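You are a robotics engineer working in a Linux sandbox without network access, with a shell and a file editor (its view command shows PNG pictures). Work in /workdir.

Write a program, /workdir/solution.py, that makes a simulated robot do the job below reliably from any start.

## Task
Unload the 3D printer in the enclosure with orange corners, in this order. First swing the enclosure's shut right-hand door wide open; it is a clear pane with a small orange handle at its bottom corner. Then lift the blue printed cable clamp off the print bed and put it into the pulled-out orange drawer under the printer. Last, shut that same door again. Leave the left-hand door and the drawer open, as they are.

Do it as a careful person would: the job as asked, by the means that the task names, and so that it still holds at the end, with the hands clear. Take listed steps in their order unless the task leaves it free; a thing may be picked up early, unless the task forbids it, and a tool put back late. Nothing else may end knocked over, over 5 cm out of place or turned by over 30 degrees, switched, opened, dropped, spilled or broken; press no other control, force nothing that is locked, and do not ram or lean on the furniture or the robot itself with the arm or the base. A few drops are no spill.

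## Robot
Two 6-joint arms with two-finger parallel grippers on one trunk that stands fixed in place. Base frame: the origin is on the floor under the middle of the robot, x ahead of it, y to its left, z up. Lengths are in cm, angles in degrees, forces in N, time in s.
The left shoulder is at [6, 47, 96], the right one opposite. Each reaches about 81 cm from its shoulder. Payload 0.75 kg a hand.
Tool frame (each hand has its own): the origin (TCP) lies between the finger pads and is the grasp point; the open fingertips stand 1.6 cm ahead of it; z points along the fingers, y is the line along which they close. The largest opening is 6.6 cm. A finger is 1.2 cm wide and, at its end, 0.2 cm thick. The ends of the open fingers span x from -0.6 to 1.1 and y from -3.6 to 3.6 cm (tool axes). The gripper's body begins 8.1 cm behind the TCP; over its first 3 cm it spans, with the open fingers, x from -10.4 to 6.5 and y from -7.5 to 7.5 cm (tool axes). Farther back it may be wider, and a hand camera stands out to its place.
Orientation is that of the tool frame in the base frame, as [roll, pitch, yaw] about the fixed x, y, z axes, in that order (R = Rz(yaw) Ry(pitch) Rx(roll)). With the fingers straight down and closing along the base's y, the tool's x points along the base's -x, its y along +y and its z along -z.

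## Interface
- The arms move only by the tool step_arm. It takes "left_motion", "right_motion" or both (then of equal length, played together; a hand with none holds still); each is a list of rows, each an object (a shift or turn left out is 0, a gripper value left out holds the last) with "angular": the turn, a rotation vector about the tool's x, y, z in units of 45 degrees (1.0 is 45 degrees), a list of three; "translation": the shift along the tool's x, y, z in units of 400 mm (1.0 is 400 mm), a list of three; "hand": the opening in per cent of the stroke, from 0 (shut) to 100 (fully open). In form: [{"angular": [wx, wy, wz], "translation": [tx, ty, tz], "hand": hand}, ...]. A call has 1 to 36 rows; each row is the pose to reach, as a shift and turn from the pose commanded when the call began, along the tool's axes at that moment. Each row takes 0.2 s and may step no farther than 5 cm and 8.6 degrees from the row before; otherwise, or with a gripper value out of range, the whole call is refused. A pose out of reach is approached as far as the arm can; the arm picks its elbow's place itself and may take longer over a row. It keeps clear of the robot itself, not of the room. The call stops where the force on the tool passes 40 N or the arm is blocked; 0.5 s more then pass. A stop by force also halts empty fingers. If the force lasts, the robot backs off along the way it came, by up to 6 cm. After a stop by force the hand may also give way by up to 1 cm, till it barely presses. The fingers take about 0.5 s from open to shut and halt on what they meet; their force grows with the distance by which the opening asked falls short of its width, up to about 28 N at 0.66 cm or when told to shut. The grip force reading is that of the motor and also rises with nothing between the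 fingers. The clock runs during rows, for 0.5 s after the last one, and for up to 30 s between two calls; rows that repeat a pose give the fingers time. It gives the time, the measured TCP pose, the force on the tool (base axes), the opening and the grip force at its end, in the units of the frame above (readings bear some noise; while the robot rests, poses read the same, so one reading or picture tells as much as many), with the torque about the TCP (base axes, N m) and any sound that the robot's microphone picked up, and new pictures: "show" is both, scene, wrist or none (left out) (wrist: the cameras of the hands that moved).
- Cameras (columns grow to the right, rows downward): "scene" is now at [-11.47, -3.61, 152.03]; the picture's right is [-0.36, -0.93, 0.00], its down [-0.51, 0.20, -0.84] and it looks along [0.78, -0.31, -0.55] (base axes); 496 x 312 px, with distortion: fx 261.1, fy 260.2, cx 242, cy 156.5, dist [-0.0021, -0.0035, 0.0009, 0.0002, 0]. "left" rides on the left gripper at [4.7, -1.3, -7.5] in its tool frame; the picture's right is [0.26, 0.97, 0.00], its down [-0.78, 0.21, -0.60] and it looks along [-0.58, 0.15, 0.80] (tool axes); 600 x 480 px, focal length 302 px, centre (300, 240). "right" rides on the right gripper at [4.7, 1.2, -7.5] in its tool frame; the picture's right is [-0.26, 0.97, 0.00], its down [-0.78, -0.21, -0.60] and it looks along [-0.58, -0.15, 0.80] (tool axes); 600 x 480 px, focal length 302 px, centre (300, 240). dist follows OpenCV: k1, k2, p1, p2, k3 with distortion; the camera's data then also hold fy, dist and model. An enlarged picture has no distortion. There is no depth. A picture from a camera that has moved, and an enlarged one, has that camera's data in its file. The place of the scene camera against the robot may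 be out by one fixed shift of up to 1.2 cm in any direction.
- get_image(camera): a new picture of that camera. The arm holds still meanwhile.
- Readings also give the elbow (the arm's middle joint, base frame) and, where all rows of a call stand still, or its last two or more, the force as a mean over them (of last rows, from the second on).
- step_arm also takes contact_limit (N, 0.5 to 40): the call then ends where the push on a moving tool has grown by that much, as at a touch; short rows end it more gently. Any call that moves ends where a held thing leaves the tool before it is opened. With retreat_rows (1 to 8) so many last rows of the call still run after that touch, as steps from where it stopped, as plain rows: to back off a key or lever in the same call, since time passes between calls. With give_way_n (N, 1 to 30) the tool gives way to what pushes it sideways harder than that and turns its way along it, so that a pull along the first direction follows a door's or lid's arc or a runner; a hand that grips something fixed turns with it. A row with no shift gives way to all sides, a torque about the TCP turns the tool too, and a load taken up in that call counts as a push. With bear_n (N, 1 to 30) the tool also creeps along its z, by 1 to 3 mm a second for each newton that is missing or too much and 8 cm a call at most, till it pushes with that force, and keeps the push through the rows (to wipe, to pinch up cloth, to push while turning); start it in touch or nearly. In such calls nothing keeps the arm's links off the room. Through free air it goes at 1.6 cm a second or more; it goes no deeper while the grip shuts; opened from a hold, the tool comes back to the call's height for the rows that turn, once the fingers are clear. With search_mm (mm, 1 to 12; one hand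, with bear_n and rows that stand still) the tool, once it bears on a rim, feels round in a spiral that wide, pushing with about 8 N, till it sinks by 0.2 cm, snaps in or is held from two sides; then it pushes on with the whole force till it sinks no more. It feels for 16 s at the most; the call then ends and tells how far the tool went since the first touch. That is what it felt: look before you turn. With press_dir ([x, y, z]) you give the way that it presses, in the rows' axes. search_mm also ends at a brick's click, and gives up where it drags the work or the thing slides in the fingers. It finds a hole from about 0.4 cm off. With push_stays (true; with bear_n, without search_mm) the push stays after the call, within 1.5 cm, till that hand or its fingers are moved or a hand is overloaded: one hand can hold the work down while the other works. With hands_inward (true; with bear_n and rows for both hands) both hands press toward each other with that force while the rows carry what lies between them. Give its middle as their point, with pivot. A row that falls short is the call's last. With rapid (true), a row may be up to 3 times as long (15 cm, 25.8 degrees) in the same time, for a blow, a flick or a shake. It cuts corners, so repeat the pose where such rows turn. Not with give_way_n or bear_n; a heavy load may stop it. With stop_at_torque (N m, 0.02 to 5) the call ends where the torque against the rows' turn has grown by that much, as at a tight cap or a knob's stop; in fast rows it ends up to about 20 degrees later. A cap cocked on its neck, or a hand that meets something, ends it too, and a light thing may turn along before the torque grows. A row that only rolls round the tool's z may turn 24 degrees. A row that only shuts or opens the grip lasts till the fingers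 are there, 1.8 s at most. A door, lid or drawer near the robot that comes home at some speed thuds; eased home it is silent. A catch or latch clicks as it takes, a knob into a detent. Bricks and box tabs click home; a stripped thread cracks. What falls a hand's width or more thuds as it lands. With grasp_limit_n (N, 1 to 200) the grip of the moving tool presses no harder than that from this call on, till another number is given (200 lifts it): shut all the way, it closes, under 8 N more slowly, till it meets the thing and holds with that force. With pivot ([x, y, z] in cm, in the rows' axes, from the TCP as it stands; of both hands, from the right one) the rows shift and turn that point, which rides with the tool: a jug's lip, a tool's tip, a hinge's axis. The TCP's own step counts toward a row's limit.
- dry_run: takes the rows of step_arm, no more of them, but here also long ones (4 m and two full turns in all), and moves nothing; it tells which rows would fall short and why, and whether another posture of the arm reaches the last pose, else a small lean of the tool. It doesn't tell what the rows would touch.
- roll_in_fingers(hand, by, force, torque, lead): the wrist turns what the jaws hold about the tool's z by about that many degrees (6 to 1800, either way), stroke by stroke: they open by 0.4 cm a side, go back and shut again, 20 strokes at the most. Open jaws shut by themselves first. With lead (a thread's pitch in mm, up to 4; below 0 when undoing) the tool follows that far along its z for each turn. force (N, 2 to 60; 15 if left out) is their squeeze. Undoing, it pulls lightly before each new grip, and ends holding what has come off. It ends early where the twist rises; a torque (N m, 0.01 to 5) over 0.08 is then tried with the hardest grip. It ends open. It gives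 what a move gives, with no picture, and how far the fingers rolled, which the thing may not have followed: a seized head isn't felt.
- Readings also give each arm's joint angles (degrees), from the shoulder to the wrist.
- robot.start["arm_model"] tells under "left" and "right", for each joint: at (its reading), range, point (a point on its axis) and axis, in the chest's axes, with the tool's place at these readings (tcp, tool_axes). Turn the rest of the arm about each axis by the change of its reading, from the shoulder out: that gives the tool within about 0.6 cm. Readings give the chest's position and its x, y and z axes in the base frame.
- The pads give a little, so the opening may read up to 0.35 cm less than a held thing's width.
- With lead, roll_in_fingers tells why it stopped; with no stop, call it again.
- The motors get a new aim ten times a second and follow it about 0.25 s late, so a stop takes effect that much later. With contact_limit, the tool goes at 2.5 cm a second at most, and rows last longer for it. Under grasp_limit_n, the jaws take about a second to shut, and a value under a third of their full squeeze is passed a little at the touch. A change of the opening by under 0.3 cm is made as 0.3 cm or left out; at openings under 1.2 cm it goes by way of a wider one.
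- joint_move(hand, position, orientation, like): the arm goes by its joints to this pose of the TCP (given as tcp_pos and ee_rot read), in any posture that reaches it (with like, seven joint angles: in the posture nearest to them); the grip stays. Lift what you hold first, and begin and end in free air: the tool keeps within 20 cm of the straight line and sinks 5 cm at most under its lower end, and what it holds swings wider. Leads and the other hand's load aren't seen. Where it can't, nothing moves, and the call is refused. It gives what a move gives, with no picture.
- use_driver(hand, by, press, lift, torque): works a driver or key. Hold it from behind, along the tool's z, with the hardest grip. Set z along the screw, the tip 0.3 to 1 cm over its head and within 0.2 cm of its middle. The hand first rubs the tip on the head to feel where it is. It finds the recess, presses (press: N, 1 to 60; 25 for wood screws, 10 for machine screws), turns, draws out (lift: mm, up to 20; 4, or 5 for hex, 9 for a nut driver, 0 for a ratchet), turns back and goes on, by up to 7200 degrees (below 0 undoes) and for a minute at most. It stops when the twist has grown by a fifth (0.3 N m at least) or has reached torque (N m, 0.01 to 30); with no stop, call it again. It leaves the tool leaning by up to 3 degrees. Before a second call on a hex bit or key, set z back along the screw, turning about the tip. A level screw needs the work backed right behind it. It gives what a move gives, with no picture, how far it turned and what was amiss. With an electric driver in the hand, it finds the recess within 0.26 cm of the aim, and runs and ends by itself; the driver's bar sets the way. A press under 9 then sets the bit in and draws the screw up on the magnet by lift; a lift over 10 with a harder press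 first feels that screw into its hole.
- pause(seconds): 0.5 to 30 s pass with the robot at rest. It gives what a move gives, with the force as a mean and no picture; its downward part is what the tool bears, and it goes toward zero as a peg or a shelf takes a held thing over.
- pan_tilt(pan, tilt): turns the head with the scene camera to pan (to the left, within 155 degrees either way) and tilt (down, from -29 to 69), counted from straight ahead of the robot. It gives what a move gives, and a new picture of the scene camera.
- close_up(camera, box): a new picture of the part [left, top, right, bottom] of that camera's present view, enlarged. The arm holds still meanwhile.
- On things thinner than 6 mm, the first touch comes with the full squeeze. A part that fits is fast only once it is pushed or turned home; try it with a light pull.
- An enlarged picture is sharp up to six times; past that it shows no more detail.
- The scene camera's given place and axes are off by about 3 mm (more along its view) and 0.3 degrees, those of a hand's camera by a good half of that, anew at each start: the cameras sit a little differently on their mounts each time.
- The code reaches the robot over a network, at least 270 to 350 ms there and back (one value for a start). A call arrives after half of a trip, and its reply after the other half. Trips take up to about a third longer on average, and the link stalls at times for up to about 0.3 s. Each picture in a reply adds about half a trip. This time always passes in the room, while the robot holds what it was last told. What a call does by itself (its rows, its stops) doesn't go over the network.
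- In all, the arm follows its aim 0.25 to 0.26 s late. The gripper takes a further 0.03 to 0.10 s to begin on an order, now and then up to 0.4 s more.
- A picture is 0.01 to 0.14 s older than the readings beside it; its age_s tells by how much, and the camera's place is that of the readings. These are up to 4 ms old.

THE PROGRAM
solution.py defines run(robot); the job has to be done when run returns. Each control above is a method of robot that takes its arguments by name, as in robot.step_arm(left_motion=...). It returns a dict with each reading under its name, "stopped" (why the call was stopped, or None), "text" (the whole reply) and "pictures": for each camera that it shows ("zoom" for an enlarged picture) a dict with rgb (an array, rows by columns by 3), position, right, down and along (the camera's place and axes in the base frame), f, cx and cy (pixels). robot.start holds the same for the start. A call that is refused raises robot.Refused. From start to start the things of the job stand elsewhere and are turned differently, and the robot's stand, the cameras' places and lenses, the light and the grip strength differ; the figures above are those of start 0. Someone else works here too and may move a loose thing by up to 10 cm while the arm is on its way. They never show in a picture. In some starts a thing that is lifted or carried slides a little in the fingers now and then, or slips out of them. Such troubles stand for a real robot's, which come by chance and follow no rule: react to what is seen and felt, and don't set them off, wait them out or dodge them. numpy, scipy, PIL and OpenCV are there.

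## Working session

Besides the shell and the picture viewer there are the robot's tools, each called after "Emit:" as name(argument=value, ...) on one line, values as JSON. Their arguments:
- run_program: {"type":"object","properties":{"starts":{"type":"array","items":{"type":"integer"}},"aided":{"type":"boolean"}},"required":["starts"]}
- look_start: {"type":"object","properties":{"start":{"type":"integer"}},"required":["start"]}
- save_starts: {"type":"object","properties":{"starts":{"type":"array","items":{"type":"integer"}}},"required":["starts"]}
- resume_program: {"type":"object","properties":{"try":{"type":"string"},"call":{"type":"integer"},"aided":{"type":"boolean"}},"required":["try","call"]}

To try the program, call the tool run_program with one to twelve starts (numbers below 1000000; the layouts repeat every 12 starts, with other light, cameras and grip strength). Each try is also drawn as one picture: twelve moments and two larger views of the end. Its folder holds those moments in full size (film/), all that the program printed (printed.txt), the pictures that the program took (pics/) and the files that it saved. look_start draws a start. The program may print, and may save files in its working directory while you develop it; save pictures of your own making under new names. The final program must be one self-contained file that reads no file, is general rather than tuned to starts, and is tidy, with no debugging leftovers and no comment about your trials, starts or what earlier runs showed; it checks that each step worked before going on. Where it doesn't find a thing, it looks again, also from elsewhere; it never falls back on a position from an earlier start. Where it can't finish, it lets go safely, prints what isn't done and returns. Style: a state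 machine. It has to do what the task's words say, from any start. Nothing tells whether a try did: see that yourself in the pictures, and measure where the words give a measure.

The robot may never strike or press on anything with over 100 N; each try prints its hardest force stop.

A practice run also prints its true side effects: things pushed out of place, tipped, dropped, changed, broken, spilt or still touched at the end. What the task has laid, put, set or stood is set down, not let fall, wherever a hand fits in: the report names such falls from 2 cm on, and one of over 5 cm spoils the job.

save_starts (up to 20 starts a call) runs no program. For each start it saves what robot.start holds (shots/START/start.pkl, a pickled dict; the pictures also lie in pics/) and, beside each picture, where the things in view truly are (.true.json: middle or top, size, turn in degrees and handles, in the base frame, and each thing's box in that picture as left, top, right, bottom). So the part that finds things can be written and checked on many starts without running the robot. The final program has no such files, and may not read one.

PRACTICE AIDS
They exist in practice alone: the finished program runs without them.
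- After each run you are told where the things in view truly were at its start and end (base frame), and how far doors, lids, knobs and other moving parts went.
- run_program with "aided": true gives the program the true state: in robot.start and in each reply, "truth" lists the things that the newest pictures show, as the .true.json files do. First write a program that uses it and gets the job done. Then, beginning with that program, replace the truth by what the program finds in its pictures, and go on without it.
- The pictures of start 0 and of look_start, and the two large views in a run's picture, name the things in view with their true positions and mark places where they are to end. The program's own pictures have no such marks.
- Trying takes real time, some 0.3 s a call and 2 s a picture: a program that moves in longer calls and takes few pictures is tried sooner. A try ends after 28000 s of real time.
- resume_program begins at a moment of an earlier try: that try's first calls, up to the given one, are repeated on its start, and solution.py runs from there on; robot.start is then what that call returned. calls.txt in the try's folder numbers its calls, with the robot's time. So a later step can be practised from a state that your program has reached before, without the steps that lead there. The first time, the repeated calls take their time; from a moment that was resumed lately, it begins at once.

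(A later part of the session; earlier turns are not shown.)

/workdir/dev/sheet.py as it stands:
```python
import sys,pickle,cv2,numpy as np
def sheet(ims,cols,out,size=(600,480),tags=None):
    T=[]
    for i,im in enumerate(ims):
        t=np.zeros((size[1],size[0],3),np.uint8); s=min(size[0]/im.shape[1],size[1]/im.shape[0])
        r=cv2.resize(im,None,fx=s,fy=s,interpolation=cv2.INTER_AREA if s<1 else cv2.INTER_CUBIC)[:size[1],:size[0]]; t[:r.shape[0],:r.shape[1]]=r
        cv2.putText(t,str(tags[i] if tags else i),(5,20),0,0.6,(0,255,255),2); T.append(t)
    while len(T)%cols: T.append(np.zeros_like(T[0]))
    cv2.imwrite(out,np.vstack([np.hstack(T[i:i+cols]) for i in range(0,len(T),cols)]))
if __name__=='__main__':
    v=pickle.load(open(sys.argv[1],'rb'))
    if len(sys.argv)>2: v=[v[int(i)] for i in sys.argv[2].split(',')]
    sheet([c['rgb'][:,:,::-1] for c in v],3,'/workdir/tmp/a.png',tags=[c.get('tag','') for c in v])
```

```bash
cd /workdir/dev; cat p5.py p6.py dbg.py show.py
```

```text
# ---------------------------------------------------------------------------------- the station

DOOR_SWEEP = apply(turn(2, np.arange(0, 131, 10)), vec(0, 23, 1))
DRAWER_REGION = corners(-17, 3, 3, 22, -10, -5)
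CLAMP_REGION = np.r_[corners(1, 30, 0, 44, 0, 8), DRAWER_REGION]


class Station:
    """The robot at the enclosure: it measures the room and has one arm at work at a time."""

    def __init__(self, robot):
        self.head = Head(robot)
        if not any(self.head.find_enclosure(pan) for pan in (None, 0, -35, 35)):
            raise Setback("the enclosure is not in sight")
        self.room = Room(self.head.site())
        self.arms = [Arm(robot, hand, self.room) for hand in ("left", "right")]
        self.arm = self.arms[0]     # the one at work
        self.sighted = False        # whether its last picture showed the landmarks
        self.head.face(vec(-8, 16, 4))
        self.measure_left_door()
        self.homes = {}
        for arm, other in (self.arms, self.arms[::-1]):
            arm.other_arm = other.body()
            self.homes[arm] = folded_posture(arm)
            self.rest(arm)
            other.other_arm = arm.body()
        if not self.head.align(self.head.close_view(corners(-3, 3, -4, 48, -10, 6)), 100):
            raise Setback("the enclosure's front is hidden")
        self.room.site = self.head.site()
        self.calibration = Calibration(self.room, self.arms)
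        self.measure_left_door()
        self.measure_drawer()
        self.measure_door()

    def rest(self, arm):
        """Fold an arm up; tells whether it had to move."""
        away = travel(arm.q, self.homes[arm]) > 6
        if away:
            arm.go(self.homes[arm])
        return away

    def employ(self, arm):
        """Set an arm to work. At first its hand is shown the printer, to calibrate it."""
        if arm is not self.arm:
            self.rest(self.arm)
        self.arm = arm
        for posture in [] if arm.sightings else viewpoints(arm, vec(3, 18, 2.5), 10):
            arm.go(posture)
            self.sight()
            if arm.sightings:
                break
        if not arm.sightings:
            raise Setback(f"the {arm.hand} hand's camera does not make out the enclosure")
        return arm

    def scenery(self):
        return LANDMARKS + drawer_at(self.room.drawer_front)

    def sight(self):
        """Look with the working hand, and correct its calibration by the landmarks that it sees."""
        arm, door = self.arm, door_at(self.room.door)
        fixed, loose = (self.scenery(), door) if self.room.door else (self.scenery() + door, [])
        view, tcp = arm.look(), arm.pose(arm.q)[0]
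        fit = Fit(view, fixed, tcp, np.repeat((0.6, 1.5), 3), loose, search=False)
        if fit.share < 0.8:
            fit = max(fit, Fit(view, fixed, tcp, np.repeat((1.2, 4.0), 3), loose),
                      key=lambda choice: choice.support)
        self.sighted = fit.support >= 40 and fit.share >= 0.5
        if self.sighted:
            self.calibration.add(arm, view, fit)
        return arm.view()

    def views(self, region):
        """Ever more thorough looks at a region: by the head, with the arm out of the way, by hand."""
        yield self.head.close_view(region)
        self.rest(self.arm)
        yield self.head.close_view(region)
        for arm in self.arms:
            for height in (18, 6):
                for posture in viewpoints(arm, region.mean(0), height)[:1]:
                    self.employ(arm).go(posture)
                    yield self.sight()

    def find_setting(self, name, region, model, settings, scenery):
        for view in self.views(region):
            setting = best_setting(view, model, settings, scenery)
            if setting is not None:
                return setting, view
        raise Setback(f"{name} is not to be seen")

    def measure_left_door(self):
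        view = self.head.close_view(corners(-22, 0, 36, 58, 0, 2))
        angle = best_setting(view, left_door_at, np.arange(60, 131, 0.7), LANDMARKS)
        if angle is not None:
            self.room.left_door = angle

    def measure_drawer(self):
        self.room.drawer_front, view = self.find_setting(
            "the pulled-out drawer", DRAWER_REGION, drawer_at, np.arange(-17, -6, 0.15), LANDMARKS)
        self.room.drawer_contents = drawer_contents(view, self.room.drawer_front)

    def measure_door(self):
        angle, view = self.find_setting(
            "the door", DOOR_SWEEP, door_at, np.arange(-2, 133, 0.7), self.scenery())
        angle = refine_door(view, angle, self.scenery())
        self.room.door = angle if angle > SHUT_WITHIN else 0.0

    def find_clamp(self):
        """The clamp's pose, wherever it lies."""
        for view in self.views(CLAMP_REGION):
            for foot in clamp_sightings(view, self.room):
                if not view.covers:
                    view = self.head.close_view(foot + corners(-5, 5, -5, 5, 0, 2))
                pose = clamp_pose(view, foot)
                if clamp_overlap(view, pose) > 0.4:
                    return pose
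        raise Setback("the clamp is not to be seen")


# -------------------------------------------------------------------------------------- the job

SHUT_WITHIN, HANDOVER, WIDE_OPEN = 1.2, 60.0, 128.0     # angles of the door
HANDLE_WIDTHS, CLAMP_WIDTHS = (0.35, 2.2), (1.2, 4.4)   # what the gripper reads when it holds them


class State(enum.Enum):
    SURVEY = enum.auto()
    CHOOSE_STEP = enum.auto()
    PULL_DOOR = enum.auto()
    WIDEN_DOOR = enum.auto()
    FIND_CLAMP = enum.auto()
    PICK_CLAMP = enum.auto()
    STOW_CLAMP = enum.auto()
    SWING_BACK = enum.auto()
    PRESS_HOME = enum.auto()
    RECOVER = enum.auto()
    GIVE_UP = enum.auto()
    DONE = enum.auto()


class Job:
    """The state machine. Each state is a method that does its step and gives the next state."""

    MOST_VISITS = {State.SURVEY: 3, State.PULL_DOOR: 5, State.WIDEN_DOOR: 4, State.FIND_CLAMP: 10,
                   State.PICK_CLAMP: 7, State.STOW_CLAMP: 6, State.SWING_BACK: 4,
                   State.PRESS_HOME: 5, State.RECOVER: 14}

    def __init__(self, robot):
        self.robot, self.station, self.room = robot, None, None
        self.visits = collections.Counter()
        self.opened = self.stowed = self.holding = False
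        self.clamp = self.grasp = self.placement = None

    def step(self, state):
        self.visits[state] += 1
        if self.visits[state] > self.MOST_VISITS.get(state, np.inf):
            return State.GIVE_UP
        try:
            return getattr(self, state.name.lower())()
        except (Setback, self.robot.Refused) as trouble:
            print(f"Setback in {state.name}: {trouble}")
            return State.RECOVER if self.station else State.SURVEY

    def survey(self):
        self.station = Station(self.robot)
        self.room = self.station.room
        return State.CHOOSE_STEP

    def choose_step(self):
        door = self.room.door
        if self.stowed:
            if door > 0:
                return State.SWING_BACK if door > HANDOVER + 15 else State.PRESS_HOME
            self.station.rest(self.station.arm)
            print("Done: the clamp is in the drawer and the door is shut.")
            return State.DONE
        if door < (WIDE_OPEN - 8 if self.visits[State.WIDEN_DOOR] < 2 else 100):
            return State.PULL_DOOR if door < HANDOVER - 15 else State.WIDEN_DOOR
        self.opened = True
        return State.FIND_CLAMP

    # The door

    def approach_door(self, hold, end, opening):
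        """Plan a swing, and bring the hand to where it stands off the door."""
        swing = best_swing(self.station.arms, hold, self.room.door, end)
        arm = self.station.employ(swing.arm)
        arm.grip(opening)
        arm.go(arm.reach(*swing.pose(self.room.door, 1.0)))
        return arm, swing

    def swing_door(self, swing, end, pace):
        arm, start = swing.arm, self.room.door
        arc = arm.reach(*swing.pose(np.linspace(start, end, int(abs(end - start) / 3) + 2)[1:]))
        try:
            arm.follow([arm.q, *arc], pace, touching=True)
        finally:
            self.room.door = swing.hold.angle(*arm.pose(arm.q))

    def leave_door(self, swing):
        swing.arm.grip(swing.hold.opening)
        swing.arm.glide(*swing.pose(self.room.door, 1.0), pace=1.5, within=0.8)

    def pull_door(self):
        """Pinch the handle, draw the door out of its catch and swing it half open."""
        station, room = self.station, self.room
        arm, swing = self.approach_door(PINCH, HANDOVER, 4.0)
        for away, opening in ((0.4, 4.0), (0.0, 2.6)):
            view = station.sight()
            if room.door > 0:
                room.door = refine_door(view, room.door, station.scenery())
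            elif not station.sighted:
                raise Setback("the hand's camera does not make out the handle")
            arm.grip(opening)
            arm.glide(*swing.pose(room.door, away))
        arm.grip(0)
        if not arm.holds(HANDLE_WIDTHS):
            raise Setback("the fingers have missed the handle")
        if room.door < 3:
            self.undo_catch(arm)
        self.swing_door(swing, HANDOVER, 1.2)
        if not arm.holds(HANDLE_WIDTHS):
            raise Setback("the handle has slipped out of the fingers")
        self.leave_door(swing)
        station.measure_door()
        return State.CHOOSE_STEP

    def undo_catch(self, arm):
        """Pull harder and harder until the door gives."""
        posture, start = arm.q, PINCH.angle(*arm.pose(arm.q))
        for force in range(6, 39, 4):
            arm.follow([posture, posture], 1.0, touching=True, push=vec(-force, 0, 0))
            gained = PINCH.angle(*arm.pose(arm.q)) - start
            if gained > 2.2:
                self.room.door += gained
                return
        raise Setback("the door's catch does not give")

    def lead_door(self, end):
        """Take the pane's free edge loosely between the fingers and walk it round."""
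        arm, swing = self.approach_door(CAGE, end, FULL_OPENING)
        arm.glide(*swing.pose(self.room.door), pace=1.5, within=0.8)
        arm.grip(2.8)
        self.swing_door(swing, end, 2.0)
        self.leave_door(swing)

    def widen_door(self):
        self.lead_door(WIDE_OPEN)
        self.station.rest(self.station.arm)
        self.station.measure_door()
        return State.CHOOSE_STEP

    def swing_back(self):
        self.lead_door(HANDOVER - 5)
        self.station.measure_door()
        return State.CHOOSE_STEP

    def press_home(self):
        """Push the door to with the fingertips, then press harder and harder until it clicks."""
        arm, swing = self.approach_door(PUSH, 0.0, 0.0)
        arm.glide(*swing.pose(self.room.door, 0.3), pace=1.5, within=0.8)
        if self.room.door > 10:
            self.swing_door(swing, 8.0, 2.0)
        clicks, home = arm.clicks, arm.reach(*swing.pose(0.0))
        self.swing_door(swing, 1.0, 0.5)
        for force in range(4, 39, 4):
            if arm.clicks > clicks:
                break
            arm.follow([arm.q, home], 0.5, touching=True, push=vec(force, 0, 0))
        self.room.door = 0.0
        self.leave_door(swing)
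        self.station.rest(arm)
        self.station.measure_door()
        return State.CHOOSE_STEP

    # The clamp

    def find_clamp(self):
        self.room.clamp_balls = NO_BALLS
        self.station.rest(self.station.arm)
        self.clamp = self.station.find_clamp()
        self.stowed = self.clamp[2] < DRAWER_FLOOR_Z + 2
        if self.stowed:
            return State.CHOOSE_STEP
        self.room.clamp_balls = clamp_balls(self.clamp)
        self.station.measure_drawer()
        return State.PICK_CLAMP

    def pick_clamp(self):
        station, room = self.station, self.room
        self.grasp = grasp = max((Grasp(arm, self.clamp) for arm in station.arms),
                                 key=lambda candidate: candidate.score)
        if not np.isfinite(grasp.score):
            raise Setback("neither hand can get at the clamp")
        self.placement = Placement(grasp.arm, grasp.dip)
        arm = station.employ(grasp.arm)
        arm.grip(grasp.opening)
        arm.go(arm.reach(*grasp.pose(self.clamp, 1.0)))
        for away in (0.45, 0.0):
            view = station.sight()
            self.clamp = refine_clamp(view, self.clamp, (0.3, 0.3, 0.2, 0.1, 0.1, 2))
            if clamp_overlap(view, self.clamp) < 0.5:
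                raise Setback("the clamp is no longer where it was")
            arm.glide(*grasp.pose(self.clamp, away), touching=away == 0)
        arm.grip(0)
        if not arm.holds(CLAMP_WIDTHS):
            raise Setback("the fingers have missed the clamp")
        self.holding, arm.load, room.clamp_balls = True, grasp.load(), NO_BALLS
        arm.glide(*grasp.pose(self.clamp, 1.0), within=0.8)
        return State.STOW_CLAMP

    def check_grip(self):
        if not self.station.arm.holds(CLAMP_WIDTHS):
            raise Setback("the clamp has slipped out of the fingers")

    def stow_clamp(self):
        """Carry the clamp over the drawer, lower it on to the floor and let go."""
        arm, placement = self.station.arm, self.placement
        self.check_grip()
        arm.go(arm.reach(*placement.pose(1, 6.5)))
        self.check_grip()
        self.station.sight()
        arm.glide(*placement.pose(1, 6.5))
        arm.glide(*placement.pose(1, 1.0))
        self.check_grip()
        arc = [arm.reach(*placement.pose(tilted)) for tilted in np.linspace(1, 0, 5)]
        arm.follow([arm.q, *arc], 0.6, touching=True)
        self.let_go(max(RELEASE_OPENING, arm.width + 1.2))
        arm.glide(*placement.pose(0, 6.5), within=0.8)
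        return State.FIND_CLAMP

    def let_go(self, opening):
        self.station.arm.grip(opening)
        self.holding, self.station.arm.load = False, NO_BALLS

    # Trouble

    def back_off(self):
        """Open the fingers a little and draw them back out of whatever they are at."""
        arm = self.station.arm
        self.let_go(min(max(arm.opening, arm.width + 1.5), FULL_OPENING))
        if arm.clearance(arm.q[None], arm.opening)[0] < 1.5:
            tcp, rot = arm.pose(arm.q)
            arm.glide(tcp - 4 * rot[:, 2] + UP, rot, touching=True)

    def recover(self):
        if self.holding and self.station.arm.holds(CLAMP_WIDTHS):
            return State.STOW_CLAMP
        self.back_off()
        self.station.measure_door()
        return State.CHOOSE_STEP

    def give_up(self):
        """Set down what is held, take the hand clear and say what is left undone."""
        if self.station:
            for action in (self.put_back, self.back_off, lambda: self.station.rest(self.station.arm)):
                with contextlib.suppress(Setback, self.robot.Refused):
                    action()
        steps = (("opening the door wide", self.opened), ("stowing the clamp", self.stowed),
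                 ("shutting the door", False))
        print("Not done:", ", ".join(step for step, done in steps if not done))
        return State.DONE

    def put_back(self):
        if self.holding:
            arm = self.station.arm
            arm.go(arm.reach(*self.grasp.pose(self.clamp, 1.0)))
            arm.glide(*self.grasp.pose(self.clamp), touching=True)


def run(robot):
    job, state = Job(robot), State.SURVEY
    while state is not State.DONE:
        state = job.step(state)


# ---- dev only: everything goes to log.txt / log.pkl
import pickle, time, builtins, traceback
np.set_printoptions(precision=2, suppress=True, linewidth=200)
LOG = {'moves': [], 'views': [], 'lines': []}
TRUTH = {}
NOW = {'t': 0, 'room': None}
def log(*a): LOG['lines'].append(f"{NOW['t']:5.0f} " + ' '.join(str(x) for x in a))
def print(*a): log('PRINT', *a); builtins.print(f"{NOW['t']:.0f}", *a)
def truth():
    r, o = NOW['room'], ''
    if 'blue cable clamp' in TRUTH and r is not None:
        c = TRUTH['blue cable clamp']; piv = np.array(TRUTH['orange enclosure right door']['pivot'])
        o += f" TRUE clamp {np.array(c['centre']) - piv} yaw {c['yaw'] + 90:.0f} tilt {c['tilt']} door {TRUTH['orange enclosure right door']['now']}"
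    return o
def keep(view, tag, solids=(), scenery=(), **more):
    LOG['views'].append(dict(tag=tag, jpg=cv2.imencode('.jpg', view.rgb[:, :, ::-1], [1, 95])[1], eye=view.eye, axes=view.axes, focal=view.focal, centre=view.centre, covers=[s.points for s in view.covers],
                             outline=outline(view, solids, scenery, 3)[1] if len(solids) else np.zeros((0, 2)), t=NOW['t'], **more))
    return len(LOG['views']) - 1
class Spy:
    def __init__(s, r): s.r, s.start, s.Refused = r, r.start, r.Refused; s.take(r.start)
    def take(s, reply):
        NOW['t'] = reply.get('t', NOW['t'])
        for t in reply.get('truth', []) or []: TRUTH[t['name']] = t
        snd = [l for l in reply.get('text', '').split('\n') if 'sound' in l.lower() or 'click' in l or 'thud' in l]
        if snd: log('SOUND', snd, {k: v for k, v in reply.items() if 'sound' in k or 'hear' in k})
        if reply.get('stopped'): log('STOP', reply['stopped'])
        return reply
    def __getattr__(s, name): return lambda **k: s.take(getattr(s.r, name)(**k))
def wrap(owner, name, after):
    old = getattr(owner, name) if not isinstance(owner, dict) else owner[name]
    def new(*a, **k):
        t = time.process_time(); r = old(*a, **k); NOW['cpu'] = round(time.process_time() - t, 1); after(r, *a, **k); return r
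    if isinstance(owner, dict): owner[name] = new
    else: setattr(owner, name, new)
_drive = Arm.drive
def drive(self, path, pace, touching=False, push=None):
    q0 = self.reading; NOW['room'] = self.room
    try: _drive(self, path, pace, touching, push)
    finally:
        LOG['moves'].append(dict(hand=self.hand, q0=q0, q=self.reading, cmd=inverse(*self.command), rising=self.rising.copy(), goal=path[-1] - self.offsets, touching=touching, F=self.force, t=self.reply['t'], stopped=self.reply['stopped'], path=path[::4], offsets=self.offsets))
        p, R = self.pose(self.q); g = self.pose(path[-1])[0]
        log(f"  {self.hand[0]} p={p} miss={p - g} e={self.q[2]:.0f} up={self.rising[1]} trim={self.trim} F={self.force.round(0)} w={self.width} {'T' if touching else ''}{'' if push is None else push[0]}")
Arm.drive = drive
wrap(Arm, 'grip', lambda r, s, o: log('  grip', round(o, 1), '->', s.width))
wrap(Fit, '__init__', lambda r, s, view, solids, pivot, spread, scenery=(), search=True: log('  fit', keep(view.moved(*s.inverse()), 'fit', solids, scenery), s.motion, s.support, round(s.share, 2)))
wrap(globals(), 'best_setting', lambda r, view, model, settings, scenery, slack=4: log('  setting', keep(view, 'set', model(r) if r is not None else [], scenery), r if r is None else round(r, 2)))
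wrap(globals(), 'clamp_sightings', lambda r, view, room: log('  sightings', keep(view, 'search'), r))
wrap(globals(), 'refine_clamp', lambda r, view, pose, spread: log('  clamp', pose, '->', r, 'overlap %.2f -> %.2f' % (clamp_overlap(view, pose), clamp_overlap(view, r)), truth()))
wrap(globals(), 'route', lambda r, arm, a, b, o: log('  route', len(r), 'len %.0f' % travel(np.array(r[1:]), np.array(r[:-1])).sum(), 'gap %.1f' % arm.clearance(densify(r), o).min(), 'cpu', NOW['cpu']))
wrap(globals(), 'best_swing', lambda r, *a: log('  swing', r.arm.hand, r.settings.tolist(), round(r.score, 2), 'cpu', NOW['cpu']))
wrap(Calibration, 'add', lambda r, s, arm, view, fit: log('  calib site', s.room.site, 'off', arm.offsets, 'mount', arm.mount, 'chi', round(float((s.misses(s.values) ** 2).sum()), 1)))
wrap(Station, 'measure_door', lambda r, s: log('  door', round(s.room.door, 1), truth()))
wrap(Grasp, '__init__', lambda r, s, arm, clamp: log('  grasp', arm.hand, 'score %.1f gap %.1f skew %d dip %d' % (s.score, s.gap, s.skew, s.dip)))
wrap(Placement, '__init__', lambda r, s, *a: log('  place', s.spot, 'score %.1f gap %.1f dip %d tilt %d' % (s.score, s.gap, s.dip, s.tilt), 'cpu', NOW['cpu']))
_step = Job.step
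def step(self, state):
    if state is not State.CHOOSE_STEP: log('==', state.name, truth())
    return _step(self, state)
Job.step = step
_run = run
def run(robot):
    try: _run(Spy(robot))
    except BaseException:
        log(traceback.format_exc()); raise
    finally:
        pickle.dump(LOG, open('log.pkl', 'wb')); open('log.txt', 'w').write('\n'.join(LOG['lines']) + '\n')
import sys,pickle,cv2,numpy as np,glob
from sheet import sheet
def load(run):
    return pickle.load(open(glob.glob(f'/workdir/runs/{int(run):03d}_*/log.pkl')[0],'rb'))
if __name__=='__main__':
    V=load(sys.argv[1])['views']; idx=range(len(V))
    if len(sys.argv)>2: idx=[int(i) for i in sys.argv[2].split(',')]
    ims=[]
    for i in idx:
        v=V[i]; im=cv2.imdecode(v['jpg'],1); im=(255*(im/255.)**.75).astype(np.uint8)
        for p in v['outline']: cv2.circle(im,tuple(np.round(p).astype(int).tolist()),0,(0,255,0),-1)
        ims.append(im)
    n=len(ims); cols=2 if n<=4 else 3 if n<=9 else 4
    sheet(ims,cols,'/workdir/tmp/a.png',size=(600,480) if n<=6 else (450,360) if n<=9 else (400,300),tags=[f"{i} {V[i]['tag']}" for i in idx])
def view_of(v):
    import sol
    rgb=cv2.imdecode(v['jpg'],1)[:,:,::-1]
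    w=sol.View(dict(rgb=rgb,f=v['focal'][0],fy=v['focal'][1],cx=v['centre'][0],cy=v['centre'][1],position=v['eye'],right=v['axes'][:,0],down=v['axes'][:,1],along=v['axes'][:,2]))
    w.covers=[sol.Solid(p,sol.HIDDEN) for p in v['covers']]
    return w
def overlay(w,solids,scenery=(),k=2,gamma=.75):
    import sol
    im=cv2.resize((255*(w.rgb[:,:,::-1]/255.)**gamma).astype(np.uint8),None,fx=k,fy=k,interpolation=cv2.INTER_CUBIC)
    if len(solids):
        for p in sol.outline(w,solids,scenery,2)[1]: cv2.circle(im,tuple(np.round((p+.5)*k-.5).astype(int).tolist()),1,(0,255,0),-1)
    return im
```

```bash
cd /workdir/dev; cat d1.py d2.py d3.py; cat e7.py; cat t2.py t5.py t4.py ed.py; ls ../runs; ls ../shots | head -30
```

```text
from sol import *
import pickle,re,collections
np.set_printoptions(precision=0,suppress=True,linewidth=200)
D=pickle.load(open('/workdir/runs/016_start0/dry.pkl','rb'))
C=collections.Counter(); good=[];bad=[]
for h,p,t in D:
    m=re.search(r'\(row (\d+): ([^;]*);',t)
    C[re.sub(r'[\d.]+','#',m.group(2)) if m else t[:60]]+=1
    if t.startswith('REFUSED'): continue
    k=int(m.group(1))-1 if m else len(p)
    good+= [(h,q) for q in p[:k]]
    if m: bad.append((h,p[k],m.group(2),p[k-1]))
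def feats(h,q):
    e,w,R=links(q); tcp=w+HAND*R[:,2]; rad=w@turn(2,q[0])[:,0]
    return f'{h[0]} {q} wr {rad:.0f} wz {w[2]:.0f} tcp {tcp*vec(1,1 if h=="right" else -1,1)}'
if __name__=='__main__':
    print(C,len(good))
    for r in {b[2] for b in bad}:
        print(r)
        for b in [b for b in bad if b[2]==r][:22]: print('  ',feats(b[0],b[1]))
from d1 import *
from t1 import LIM
np.set_printoptions(precision=1,suppress=True,linewidth=200)
room=Room((300,0,93,0))
M={h:ArmModel(room,vec(6,47 if h=='left' else -47,96),LIM.copy()) for h in ('left','right')}
B=[b for b in bad if 'body' in b[2]]
def pts(items):
    P=[]
    for h in M:
        q=np.array([i[1] for i in items if i[0]==h]); c,r=M[h].balls(q,6.6); c=room.to_base(c); 
        if h=='left': c=c*vec(1,-1,1)
        P.append((q,c,M[h].clearance(q,6.6)))
    return [np.concatenate(a) for a in zip(*P)],r
(gq,gc,gg),R=pts(good); (bq,bc,bg),_=pts(B)
if __name__=='__main__':
    print('model gap of bad',np.sort(bg)[::-1][:60]); print('good: share with gap<0,1.5,3',[(gg<t).mean() for t in (0,1.5,3)])
    for k in np.argsort(-bg)[:25]:
        low=(bc[k][:,2]-R).argmin(); sh=np.linalg.norm(bc[k][:20,:2]-vec(6,-47),axis=1)-R[:20]; j=sh.argmin()
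        print(bq[k].round(0),'gap %.1f'%bg[k],'lowest',low,bc[k][low],'nearest axis',j,bc[k][j],'%.1f'%sh[j])
from d2 import *
from scipy.optimize import minimize
T=19
def keepq(q,c): return np.abs(q[:,0])<105
gk=keepq(gq,gc)&(gg<9); bk=keepq(bq,bc)
G,Bc=gc[gk],bc[bk]; print(len(G),len(Bc))
def gaps(p,c):
    top,front,x0,x1,w,ft,ur,fr=p
    t=c[:,:T]; 
    beam=(box_distance(c[:,:T+8],[(-20,front,-62,62,0,top)])-R[:T+8]).min(1)
    foot=(box_distance(t,[(x0,x1,-47-w,-47+w,0,ft)])-R[:T]).min(1)
    d=np.linalg.norm(t[:,:,None]-c[:,None,-8:],axis=-1)-R[:T,None]-ur
    f=np.linalg.norm(t[:,:,None]-c[:,None,T+5:T+11],axis=-1)-R[:T,None]-fr
    return np.array([beam,foot,d.min((1,2)),f.min((1,2))])
def cost(p):
    b=gaps(p,Bc).min(0); g=gaps(p,G).min(0)
    return 8*np.log1p(np.exp(3*b)).sum()+np.log1p(np.exp(-3*g)).clip(0,6).sum()
print(len(R))
r=minimize(cost,[86,22,-4,14,8,99,5,3],method='Powell',options=dict(maxfev=900,xtol=.05,ftol=1e-3)); p=r.x; print(p,r.fun)
b=gaps(p,Bc); g=gaps(p,G).min(0); print(np.sort(b.min(0))[::-1][:20], np.bincount(b.argmin(0))); print('good below 0,-1,-2',[(g<t).sum() for t in (0,-1,-2)])
for k in np.argsort(-b.min(0))[:6]: print(bq[bk][k],b[:,k])
q=np.array([[90.3,-50.4,163.5,-61.3,87.7,-62.4],[69.2,-35.1,157.2,-73.6,66,-64]]); c=room.to_base(M['right'].balls(q,6.6)[0]); print(gaps(p,c).T)


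def rows_of(arm, qs):
    origin, axes = arm.command
    return [{"translation": ((tcp - origin) @ axes / 40).tolist(), "angular": (rotvec(axes.T @ rot) / 45).tolist()} for tcp, rot in zip(*forward(np.array(qs)))]
def run(robot):
    import pickle
    room = Room((300, 0, 93, 0)); arms = [Arm(robot, h, room) for h in ('left', 'right')]
    home = vec(0, -45, 115, 0, 100, 0)
    for a in arms: a.follow([a.q, home], 4.)
    rng = np.random.default_rng(1); out = []
    for k in range(900):
        arm = arms[k % 2]; side = -1 if k % 2 == 0 else 1
        while True:
            t = rng.uniform((-10, -65, 70, -120, 14, -165), (125, 50, 170, 120, 118, 165)); t[0] *= side
            mid = vec(t[0] * rng.uniform(.3, 1), -30, 105, t[3] * .7, t[4], t[5] * .8)
            path = np.r_[np.linspace(arm.q, mid, 11)[1:], np.linspace(mid, t, 27)[1:]]
            w = links(path)[1]; rad = (w[:, 0] * np.cos(np.radians(path[:, 0])) + w[:, 1] * np.sin(np.radians(path[:, 0])))
            rel = np.linalg.norm(rotvec(arm.command[1].T @ forward(path)[1]), axis=1)
            if rad.min() > 2 and rel.max() < 175: break
        try: text = robot.dry_run(**{arm.hand + '_motion': rows_of(arm, path)})['text']
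        except robot.Refused as e: text = 'REFUSED ' + str(e)
        out.append((arm.hand, path, text))
    pickle.dump(out, open('dry.pkl', 'wb'))
from t1 import *
from show import load,view_of,overlay
CL={0:(8.6,23.7,-105),1:(13.8,12.7,-140),2:(8.6,28,-108),3:(9.5,15,-43),4:(17.1,28,-154),5:(6.5,26,-127),6:(10.6,17.8,-66),7:(10.8,21.3,26),8:(14.3,24.1,58),9:(14.4,16.3,-77),10:(11,18.5,64),11:(14.3,21.8,-90)}
ST={0:0,1:6,2:1,3:1,4:5,5:1,6:2,7:3,8:4,9:5,10:5,11:4}
V=load(10)['views']; CONT=drawer_contents(view_of(load(11)['views'][16]),-12.75)
def ready(h,s):
    m=arm(h,s); m.room.door=127; m.room.drawer_contents=CONT; return m
if __name__=='__main__':
    print(CONT)
    w=view_of(V[20]); r=Room((0,0,0,0)); f=clamp_sightings(w,r); t=time.time(); p=clamp_pose(view_of(V[22]),f[0]); print(f,p,clamp_overlap(view_of(V[22]),p),time.time()-t)
    w=view_of(V[23]); p2=refine_clamp(w,p,(.4,.4,.3,.1,.1,3)); print(p2,clamp_overlap(w,p),clamp_overlap(w,p2))
    for n,(x,y,yaw) in CL.items():
        s=STANDS[ST[n]]; o=''
        for h in 'LR':
            m=ready(h,s); c=vec(x,y,BED_Z,yaw+90); m.room.clamp_balls=clamp_balls(c); g=Grasp(m,c)
            if np.isfinite(g.score):
                o+=f' | {h} {g.score:.1f} gap {g.gap:.1f} skew {g.skew:.0f} dip {g.dip:.0f} e {m.solve(*g.pose(c))[2]:.0f}'; m.room.clamp_balls=NO_BALLS; m.load=g.load(); t=time.time()
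                try: p=Placement(m,g.dip); o+=f' -> {p.spot[[0,1,3]]} dip {p.dip:.0f} gap {p.gap:.1f} sc {p.score:.1f} ({time.time()-t:.0f}s)'
                except Setback as e: o+=' no place'
        print(n,o)
from t2 import *
print(CONT)
for n,(x,y,yaw) in CL.items():
    s=STANDS[ST[n]]; o=''
    for h in 'LR':
        m=ready(h,s); c=vec(x,y,BED_Z,yaw+90); m.room.clamp_balls=clamp_balls(c); g=Grasp(m,c)
        if np.isfinite(g.score):
            o+=f' | {h} {g.score:.1f} skew {g.skew:.0f} dip {g.dip:.0f}'; t=time.time()
            try: p=Placement(m,g.dip); o+=f' -> {p.spot[[0,1,3]]} dip {p.dip:.0f} gap {p.gap:.1f} sc {p.score:.1f} cg {ball_distance(clamp_balls(p.spot)[:,:3],CONT[CONT[:,2]>-9]).min()-1.3:.1f}'
            except Setback as e: o+=' no place'
    print(n,o)
from sol import *
import pickle,json,time
np.set_printoptions(precision=2,suppress=True,linewidth=200)
for s in range(12):
    d=pickle.load(open(f'../shots/{s}/start.pkl','rb')); T={t['name']:t for t in json.load(open(f'../shots/{s}/pics/000_scene.true.json'))['things']}
    t=time.time(); v=View(d['pictures']['scene']); site=search_enclosure(v); t1=time.time()-t
    R=turn(2,-site[3]); v=v.moved(R,-R@site[:3])
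    f=Fit(v,LANDMARKS+DOOR,vec(0,20,0),(1.5,1.5,1,.3,.3,3),search=False); v=v.moved(*f.inverse())
    dr=best_setting(v,lambda x:moved(DRAWER,shift=vec(x,0,0)),np.arange(-16,-6,.3),LANDMARKS,2)
    ld=best_setting(v,lambda a:moved(LEFT_DOOR,turn(2,-a),vec(0,44.2,0)),np.arange(60,131,1.5),LANDMARKS,1.5)
    rd=best_setting(v,lambda a:moved(DOOR,turn(2,a)),np.arange(-3,131,1.5),LANDMARKS+moved(DRAWER,shift=vec(-12.75,0,0)),1.5)
    print(s,site[:3]-T['orange enclosure right door']['pivot'],site[3],f.motion,f.support,round(f.share,2),'drawer',dr and round(dr,2),'left',ld and round(ld,1),'right',rd and round(rd,1),round(t1,1),round(time.time()-t,1))
def sub(f,a,b):
    s=open(f).read(); assert s.count(a)==1,(f,a,s.count(a)); open(f,'w').write(s.replace(a,b))
002_start1
003_start3
004_start3
005_start1
006_start8
007_start1
008_start3
009_start0
009_start3
010_start3
011_start1
012_start2
012_start3
012_start7
012_start8
013_start7
014_start7
015_start8
016_start0
0
1
10
11
2
3
4
5
6
7
8
9
```

```bash
cd /workdir/runs; cat 012_start3*/log.txt | cut -c1-220; ls 012_start3*
```

```text
    0 == SURVEY 
    0   fit 0 [-0.55  0.07 -0.2  -0.01  0.01 -0.03] 74 0.78
    2   setting 1 104.45
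    2   route 2 len 36 gap 6.7 cpu 0.0
    6   l p=[-30.26  67.47  19.12] miss=[-0.03  0.18 -0.1 ] e=115 up=0 trim=[ 0.03 -0.18  0.1 ] F=[ 5. -3. 10.] w=6.6 
    6   route 7 len 82 gap 3.2 cpu 0.1
   11   r p=[-30.25 -26.81  19.06] miss=[-0.08 -0.1  -0.16] e=115 up=0 trim=[0.08 0.1  0.16] F=[ 8.  1. 10.] w=6.6 
   11   fit 2 [-0.48  0.01  0.4  -0.01 -0.03  0.1 ] 162 0.88
   11   setting 3 104.41
   11   setting 4 -12.87
   11   setting 5 0.36
   11   fit 6 [-0.   -0.   -0.01  0.   -0.   -0.21] 50 0.96
   11   door 0.0  TRUE clamp [ 9.5 15.   7.5] yaw 47 tilt 0 door 0.0
   11 == PULL_DOOR  TRUE clamp [ 9.5 15.   7.5] yaw 47 tilt 0 door 0.0
   11   swing right [[-10.0, 22.0, -90.0, 0.74], [-20.0, 22.0, -90.0, 0.74]] 1.79 cpu 0.0
   11   route 10 len 116 gap 3.3 cpu 0.1
   20   r p=[-8.03 16.22 10.37] miss=[-0.03  0.22  0.37] e=76 up=1 trim=[ 0.11 -0.12 -0.21] F=[-10. -17.  -3.] w=6.6 
   20   fit 7 [-0.94  0.19 -0.18 -3.49 -1.64  1.53] 192 0.9
   20   calib site [ 49.5  -19.82  93.06   0.13] off [-0.35 -0.17 -0.13  1.99 -1.01  2.15] mount [-0.02  0.03  0.11  0.02  0.    0.02] chi 4.2
   22   grip 4.0 -> 4.01
   22   route 7 len 38 gap 2.5 cpu 0.1
   26   r p=[-6.92 21.21  1.9 ] miss=[ 0.18 -0.05 -0.1 ] e=60 up=1 trim=[-0.07 -0.07 -0.11] F=[ -5. -18.   2.] w=4.01 
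   26   fit 8 [-0.01  0.27  0.29 -0.17 -1.45 -0.26] 139 0.99
   26   calib site [ 49.51 -19.42  93.03   0.27] off [-0.53 -0.2  -0.27  3.19 -1.51  1.36] mount [ 0.05  0.1   0.13 -0.12  0.1   0.08] chi 12.1
   26   grip 4.0 -> 4.01
   29   r p=[-4.51 21.29  1.29] miss=[-0.12  0.03 -0.11] e=55 up=1 trim=[ 0.04 -0.1   0.  ] F=[-10. -23.   3.] w=4.01 
   29   fit 9 [ 0.01  0.01 -0.02 -0.03 -0.34  0.  ] 135 0.99
   29   calib site [ 49.49 -19.41  93.     0.27] off [-0.54 -0.21 -0.28  3.36 -1.5   1.25] mount [ 0.03  0.11  0.14 -0.14  0.12  0.09] chi 13.6
   31   grip 2.6 -> 2.58
   33   r p=[-2.54 21.21  1.01] miss=[ 0.06 -0.05  0.  ] e=51 up=1 trim=[-0.01 -0.05 -0.  ] F=[-12. -25.   2.] w=2.58 
   35   grip 0 -> 1.12
   36   r p=[-2.58 21.18  0.94] miss=[-0.03 -0.09 -0.  ] e=51 up=1 trim=[-0.01 -0.05 -0.  ] F=[  1. -22.  -3.] w=1.12 T-6.0
   37   r p=[-2.63 21.16  0.94] miss=[-0.08 -0.11 -0.  ] e=51 up=1 trim=[-0.01 -0.05 -0.  ] F=[  6. -25.  -4.] w=1.12 T-10.0
   38   r p=[-2.69 21.2   0.93] miss=[-0.14 -0.07 -0.01] e=51 up=1 trim=[-0.01 -0.05 -0.  ] F=[ 13. -16.  -3.] w=1.16 T-14.0
   40   r p=[-2.87 21.15  0.91] miss=[-0.32 -0.12 -0.02] e=51 up=1 trim=[-0.01 -0.05 -0.  ] F=[ 14. -20.  -0.] w=1.16 T-18.0
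   41   r p=[-3.57 21.15  0.88] miss=[-1.02 -0.12 -0.06] e=51 up=1 trim=[-0.01 -0.05 -0.  ] F=[ 10. -28.   1.] w=1.16 T-22.0
   60   r p=[-19.36   8.31   1.02] miss=[ 0.4  -0.18  0.01] e=139 up=0 trim=[-0.01 -0.05 -0.  ] F=[ 7. 13. -6.] w=1.16 T
   61   grip 3.2 -> 3.23
   64   r p=[-22.02   4.64   2.02] miss=[-0.01  0.04  0.02] e=148 up=0 trim=[-0.04 -0.09 -0.07] F=[ 5. 12. -9.] w=3.23 
   64   setting 10 57.46
   64   fit 11 [-0.   -0.   -0.   -0.    0.   -0.28] 15 0.71
   64   door 57.2  TRUE clamp [ 9.5 15.   7.5] yaw 47 tilt 0 door 59.3
   64 == WIDEN_DOOR  TRUE clamp [ 9.5 15.   7.5] yaw 47 tilt 0 door 59.3
   64   swing right [[0.0, 5.0, 0.0, 6.0], [-36.0, 5.0, 0.0, 6.0]] 2.21 cpu 0.6
   67   grip 6.6 -> 6.6
   67   route 11 len 114 gap 3.2 cpu 0.2
   73   r p=[-22.28  14.23   5.91] miss=[-0.09 -0.08 -0.09] e=70 up=1 trim=[ 0.05 -0.01  0.02] F=[ -1. -20.   3.] w=6.6 
   76   r p=[-17.1   11.07   6.33] miss=[0.05 0.02 0.33] e=78 up=0 trim=[ 0.   -0.03 -0.08] F=[ 2. 20. -5.] w=6.6 
   77   grip 2.8 -> 2.79
   89   r p=[-16.05 -12.5    6.07] miss=[0.03 0.06 0.07] e=159 up=0 trim=[ 0.   -0.03 -0.08] F=[  3.  14. -11.] w=2.79 T
   91   grip 6.6 -> 6.6
   94   r p=[-20.66 -16.3    6.06] miss=[ 0.17 -0.08  0.06] e=169 up=0 trim=[-0.16  0.03 -0.13] F=[  7.  11. -10.] w=6.6 
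   94   route 10 len 112 gap 1.6 cpu 0.2
  101   r p=[-29.3  -27.43  19.05] miss=[-0.33  0.04  0.03] e=115 up=1 trim=[ 0.19 -0.01 -0.13] F=[-3.  2.  5.] w=6.6 
  101   setting 12 125.29
  101   fit 13 [-0.01 -0.   -0.03  0.   -0.    0.16] 31 0.57
  101   door 125.4  TRUE clamp [ 9.5 15.   7.5] yaw 47 tilt 0 door 126.6
  101 == FIND_CLAMP  TRUE clamp [ 9.5 15.   7.5] yaw 47 tilt 0 door 126.6
  101   sightings 14 [array([ 9.24, 15.  ,  6.5 ])]
  101   fit 15 [ 0.27 -0.07  0.   -0.    0.   -1.81] 85 0.61
  101   clamp [ 9.24 15.    6.5  50.  ] -> [ 9.51 14.93  6.5  48.19] overlap 0.84 -> 0.91  TRUE clamp [ 9.5 15.   7.5] yaw 47 tilt 0 door 126.6
  101   setting 16 -12.87
  101 == PICK_CLAMP  TRUE clamp [ 9.5 15.   7.5] yaw 47 tilt 0 door 126.6
  101   grasp left score -inf gap -inf skew -48 dip 20
  101   grasp right score 0.8 gap 1.8 skew -24 dip 44
  101   place [ -4.87   8.25  -9.9  -16.  ] score 3.6 gap 1.5 dip 56 tilt 12 cpu 2.8
  101   grip 6.6 -> 6.6
  101   route 14 len 167 gap 2.4 cpu 0.5
  115   r p=[ 6.26 12.73 13.25] miss=[ 0.31  0.08 -0.14] e=57 up=1 trim=[-0.11 -0.09  0.01] F=[-17. -16.  -6.] w=6.6 
  115   fit 17 [0. 0. 0. 0. 0. 0.] 0 0.0
  115   fit 18 [0. 0. 0. 0. 0. 0.] 0 0.0
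  115   fit 19 [0. 0. 0. 0. 0. 0.] 0 0.0
  115   clamp [ 9.51 14.93  6.5  48.19] -> [ 9.51 14.93  6.5  48.19] overlap 0.00 -> 0.00  TRUE clamp [17.5 17.6  7.5] yaw 44 tilt 0 door 126.6
  115 PRINT Setback in PICK_CLAMP: the clamp is no longer where it was
  115 == RECOVER  TRUE clamp [17.5 17.6  7.5] yaw 44 tilt 0 door 126.6
  115   grip 6.6 -> 6.6
  115   setting 20 125.31
  115   fit 21 [-0.01 -0.   -0.03  0.   -0.    0.15] 32 0.59
  115   door 125.5  TRUE clamp [17.5 17.6  7.5] yaw 44 tilt 0 door 126.6
  115 == FIND_CLAMP  TRUE clamp [17.5 17.6  7.5] yaw 44 tilt 0 door 126.6
  115   route 17 len 151 gap 2.3 cpu 0.4
  126   r p=[-29.03 -27.74  18.98] miss=[-0.05 -0.28 -0.04] e=115 up=0 trim=[-0.02  0.17  0.08] F=[7. 2. 9.] w=6.6 
  126   sightings 22 [array([17.3 , 17.55,  6.5 ])]
  126   fit 23 [ 0.23 -0.07  0.   -0.    0.    4.85] 82 0.57
  126   clamp [17.3  17.55  6.5  40.  ] -> [17.52 17.48  6.5  44.85] overlap 0.85 -> 0.91  TRUE clamp [17.5 17.6  7.5] yaw 44 tilt 0 door 126.6
  126   setting 24 -12.87
  126 == PICK_CLAMP  TRUE clamp [17.5 17.6  7.5] yaw 44 tilt 0 door 126.6
  126   grasp left score -inf gap -inf skew -48 dip 20
  126   grasp right score -1.0 gap 0.5 skew -24 dip 32
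  126   place [ -4.87   8.25  -9.9  -16.  ] score 3.1 gap 1.5 dip 56 tilt 24 cpu 2.8
  126   grip 6.6 -> 6.6
  126   route 13 len 194 gap 0.9 cpu 0.3
  142   r p=[13.45 15.59 12.7 ] miss=[ 0.05  0.33 -0.15] e=37 up=1 trim=[-0.08 -0.15  0.23] F=[-22. -20.  -6.] w=6.6 
  142   fit 25 [0. 0. 0. 0. 0. 0.] 0 0.0
  142   fit 26 [0. 0. 0. 0. 0. 0.] 0 0.0
  142   fit 27 [ 0.09  0.21  0.15  0.    0.   -0.18] 37 0.46
  142   clamp [17.52 17.48  6.5  44.85] -> [17.61 17.69  6.65 44.67] overlap 0.72 -> 0.81  TRUE clamp [17.5 17.6  7.5] yaw 44 tilt 0 door 126.6
  144   r p=[14.62 15.81 10.74] miss=[ 0.05 -0.07  0.11] e=34 up=1 trim=[-0.13 -0.07  0.13] F=[-21. -19.  -3.] w=6.6 
  144   fit 28 [0. 0. 0. 0. 0. 0.] 0 0.0
  144   fit 29 [0. 0. 0. 0. 0. 0.] 0 0.0
  144   fit 30 [ 0.03  0.07  0.1   0.   -0.   -0.08] 57 0.66
  144   clamp [17.61 17.69  6.65 44.67] -> [17.64 17.76  6.75 44.59] overlap 0.84 -> 0.86  TRUE clamp [17.5 17.6  7.5] yaw 44 tilt 0 door 126.6
  147   r p=[15.53 16.25  8.65] miss=[ 0.05 -0.04 -0.13] e=31 up=1 trim=[-0.13 -0.07  0.13] F=[-14. -12.   1.] w=6.6 T
  149   grip 0 -> 2.41
  152   r p=[13.46 15.53 12.63] miss=[-0.05 -0.02 -0.47] e=37 up=0 trim=[-0.02 -0.04  0.29] F=[27. 24.  2.] w=2.41 
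  152 == STOW_CLAMP  TRUE clamp [17.2 16.3 11.5] yaw 13 tilt 0 door 126.6
  152   route 11 len 58 gap 1.0 cpu 0.1
  156   r p=[-6.28  8.78  1.29] miss=[0.07 0.11 0.27] e=81 up=1 trim=[-0.09 -0.14  0.01] F=[-1.  0.  4.] w=2.41 
  156   fit 31 [-0.01  0.1   0.11  0.31  0.01 -0.23] 63 0.84
  156   calib site [ 49.64 -19.38  93.03   0.18] off [-0.48 -0.17 -0.37  3.24 -1.24  1.14] mount [ 0.12  0.08  0.31 -0.11  0.09  0.06] chi 14.1
  158   r p=[-6.37  8.71  1.09] miss=[-0.02  0.03  0.07] e=81 up=1 trim=[-0.08 -0.18 -0.06] F=[1. 2. 6.] w=2.41 
  160   r p=[-6.4   8.54 -4.36] miss=[-0.04 -0.14  0.12] e=86 up=1 trim=[-0.04 -0.04 -0.18] F=[1. 3. 6.] w=2.41 
  163   r p=[-6.83  8.91 -7.1 ] miss=[ 0.35 -0.    0.61] e=88 up=1 trim=[-0.04 -0.04 -0.18] F=[ 0.  0. 13.] w=2.41 T
  164   grip 3.8 -> 3.74
  167   r p=[-7.3   9.02 -1.17] miss=[-0.12  0.11  0.04] e=84 up=0 trim=[ 0.04 -0.11 -0.18] F=[ 0. -2. -9.] w=3.81 
  167 == FIND_CLAMP  TRUE clamp [-3.5  7.4 -8.4] yaw -33 tilt 36 door 126.6
  167   route 9 len 133 gap 2.7 cpu 0.3
  174   r p=[-29.13 -27.49  18.76] miss=[-0.04  0.06 -0.23] e=116 up=0 trim=[ 0.1  -0.17  0.06] F=[9. 2. 7.] w=3.81 
  174   sightings 32 [array([-3.53,  7.69, -9.9 ])]
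  174   fit 33 [-0.05 -0.08  0.   -0.   -0.   -2.11] 21 0.18
  174   clamp [ -3.53   7.69  -9.9  150.  ] -> [ -3.57   7.61  -9.9  147.89] overlap 0.47 -> 0.48  TRUE clamp [-3.5  7.4 -8.4] yaw -33 tilt 36 door 126.6
  174 == SWING_BACK  TRUE clamp [-3.5  7.4 -8.4] yaw -33 tilt 36 door 126.6
  174   swing right [[-27.0, 15.0, 0.0, 6.0], [0.0, 15.0, 0.0, 6.0]] 2.24 cpu 0.6
  177   grip 6.6 -> 6.6
  177   route 16 len 111 gap 2.5 cpu 0.3
  183   r p=[-21.5  -15.28   6.1 ] miss=[0.01 0.04 0.1 ] e=167 up=1 trim=[ 0.09 -0.19 -0.04] F=[-2. -4. 10.] w=6.6 
  188   r p=[-16.43 -11.94   6.16] miss=[ 0.18 -0.1   0.16] e=158 up=1 trim=[-0.08 -0.09 -0.19] F=[ -4. -11.   1.] w=6.6 
  189   grip 2.8 -> 2.79
  202   r p=[-16.81  11.65   5.77] miss=[-0.1  -0.06 -0.23] e=73 up=1 trim=[-0.08 -0.09 -0.19] F=[ -4. -20.   1.] w=2.79 T
  204   grip 6.6 -> 6.6
  206   r p=[-21.78  14.99   5.81] miss=[-0.08 -0.05 -0.19] e=63 up=1 trim=[-0.01 -0.05  0.01] F=[ -1. -22.   1.] w=6.6 
  206   setting 34 57.35
  206   fit 35 [-0.   -0.    0.   -0.    0.   -0.33] 16 0.76
  206   door 57.0  TRUE clamp [-3.5  7.4 -8.4] yaw -33 tilt 36 door 59.0
  206 == PRESS_HOME  TRUE clamp [-3.5  7.4 -8.4] yaw -33 tilt 36 door 59.0
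  206   swing right [[-15.0, 15.0, -90.0, 4.0], [0.0, 15.0, -90.0, 4.0]] 2.3 cpu 0.1
  209   grip 0.0 -> 0.0
  209   route 15 len 170 gap 2.3 cpu 0.3
  223   r p=[-19.62   6.     4.46] miss=[-0.13 -0.05  0.04] e=145 up=1 trim=[ 0.14  0.   -0.04] F=[0. 0. 7.] w=0.0 
  225   r p=[-17.86   8.58   4.6 ] miss=[0.1  0.18 0.18] e=139 up=1 trim=[-0.01 -0.12 -0.19] F=[ -6. -10.   3.] w=0.0 
  233   r p=[-4.27 18.8   4.24] miss=[ 0.04 -0.09 -0.18] e=83 up=1 trim=[-0.01 -0.12 -0.19] F=[ -7. -16.   2.] w=0.0 T
  238   r p=[-2.26 19.18  4.2 ] miss=[-0.28 -0.04 -0.22] e=73 up=1 trim=[-0.01 -0.12 -0.19] F=[-11. -14.   4.] w=0.0 T
  240   r p=[-2.19 19.22  4.21] miss=[-0.55 -0.03 -0.2 ] e=72 up=1 trim=[-0.01 -0.12 -0.19] F=[-22. -23.  -2.] w=0.0 T4.0
  241   r p=[-2.02 19.25  4.24] miss=[-0.38 -0.   -0.17] e=72 up=1 trim=[-0.01 -0.12 -0.19] F=[-22. -19.  -2.] w=0.0 T8.0
  243 SOUND ['heard: click'] {'heard': 'click'}
  243   r p=[-1.64 19.12  4.38] miss=[ 0.01 -0.13 -0.03] e=72 up=1 trim=[-0.01 -0.12 -0.19] F=[-23. -16.  -1.] w=0.0 T12.0
  243   grip 0.0 -> 0.0
  245   r p=[-5.65 19.1   4.19] miss=[-0.   -0.15 -0.22] e=78 up=0 trim=[-0.    0.03 -0.12] F=[10. 20. -6.] w=0.0 
  245   route 15 len 159 gap 2.1 cpu 0.4
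  254   r p=[-29.34 -27.57  18.79] miss=[-0.25 -0.02 -0.19] e=116 up=1 trim=[0.26 0.04 0.03] F=[-3.  2.  5.] w=0.0 
  254   setting 36 0.37
  254   fit 37 [-0.   -0.   -0.01  0.   -0.   -0.21] 50 0.96
  254   door 0.0  TRUE clamp [-3.5  7.4 -8.4] yaw -33 tilt 36 door 0.0
  254 PRINT Done: the clamp is in the drawer and the door is shut.
calls.txt
film
film.png
log.pkl
log.txt
pics
printed.txt
solution.py
```

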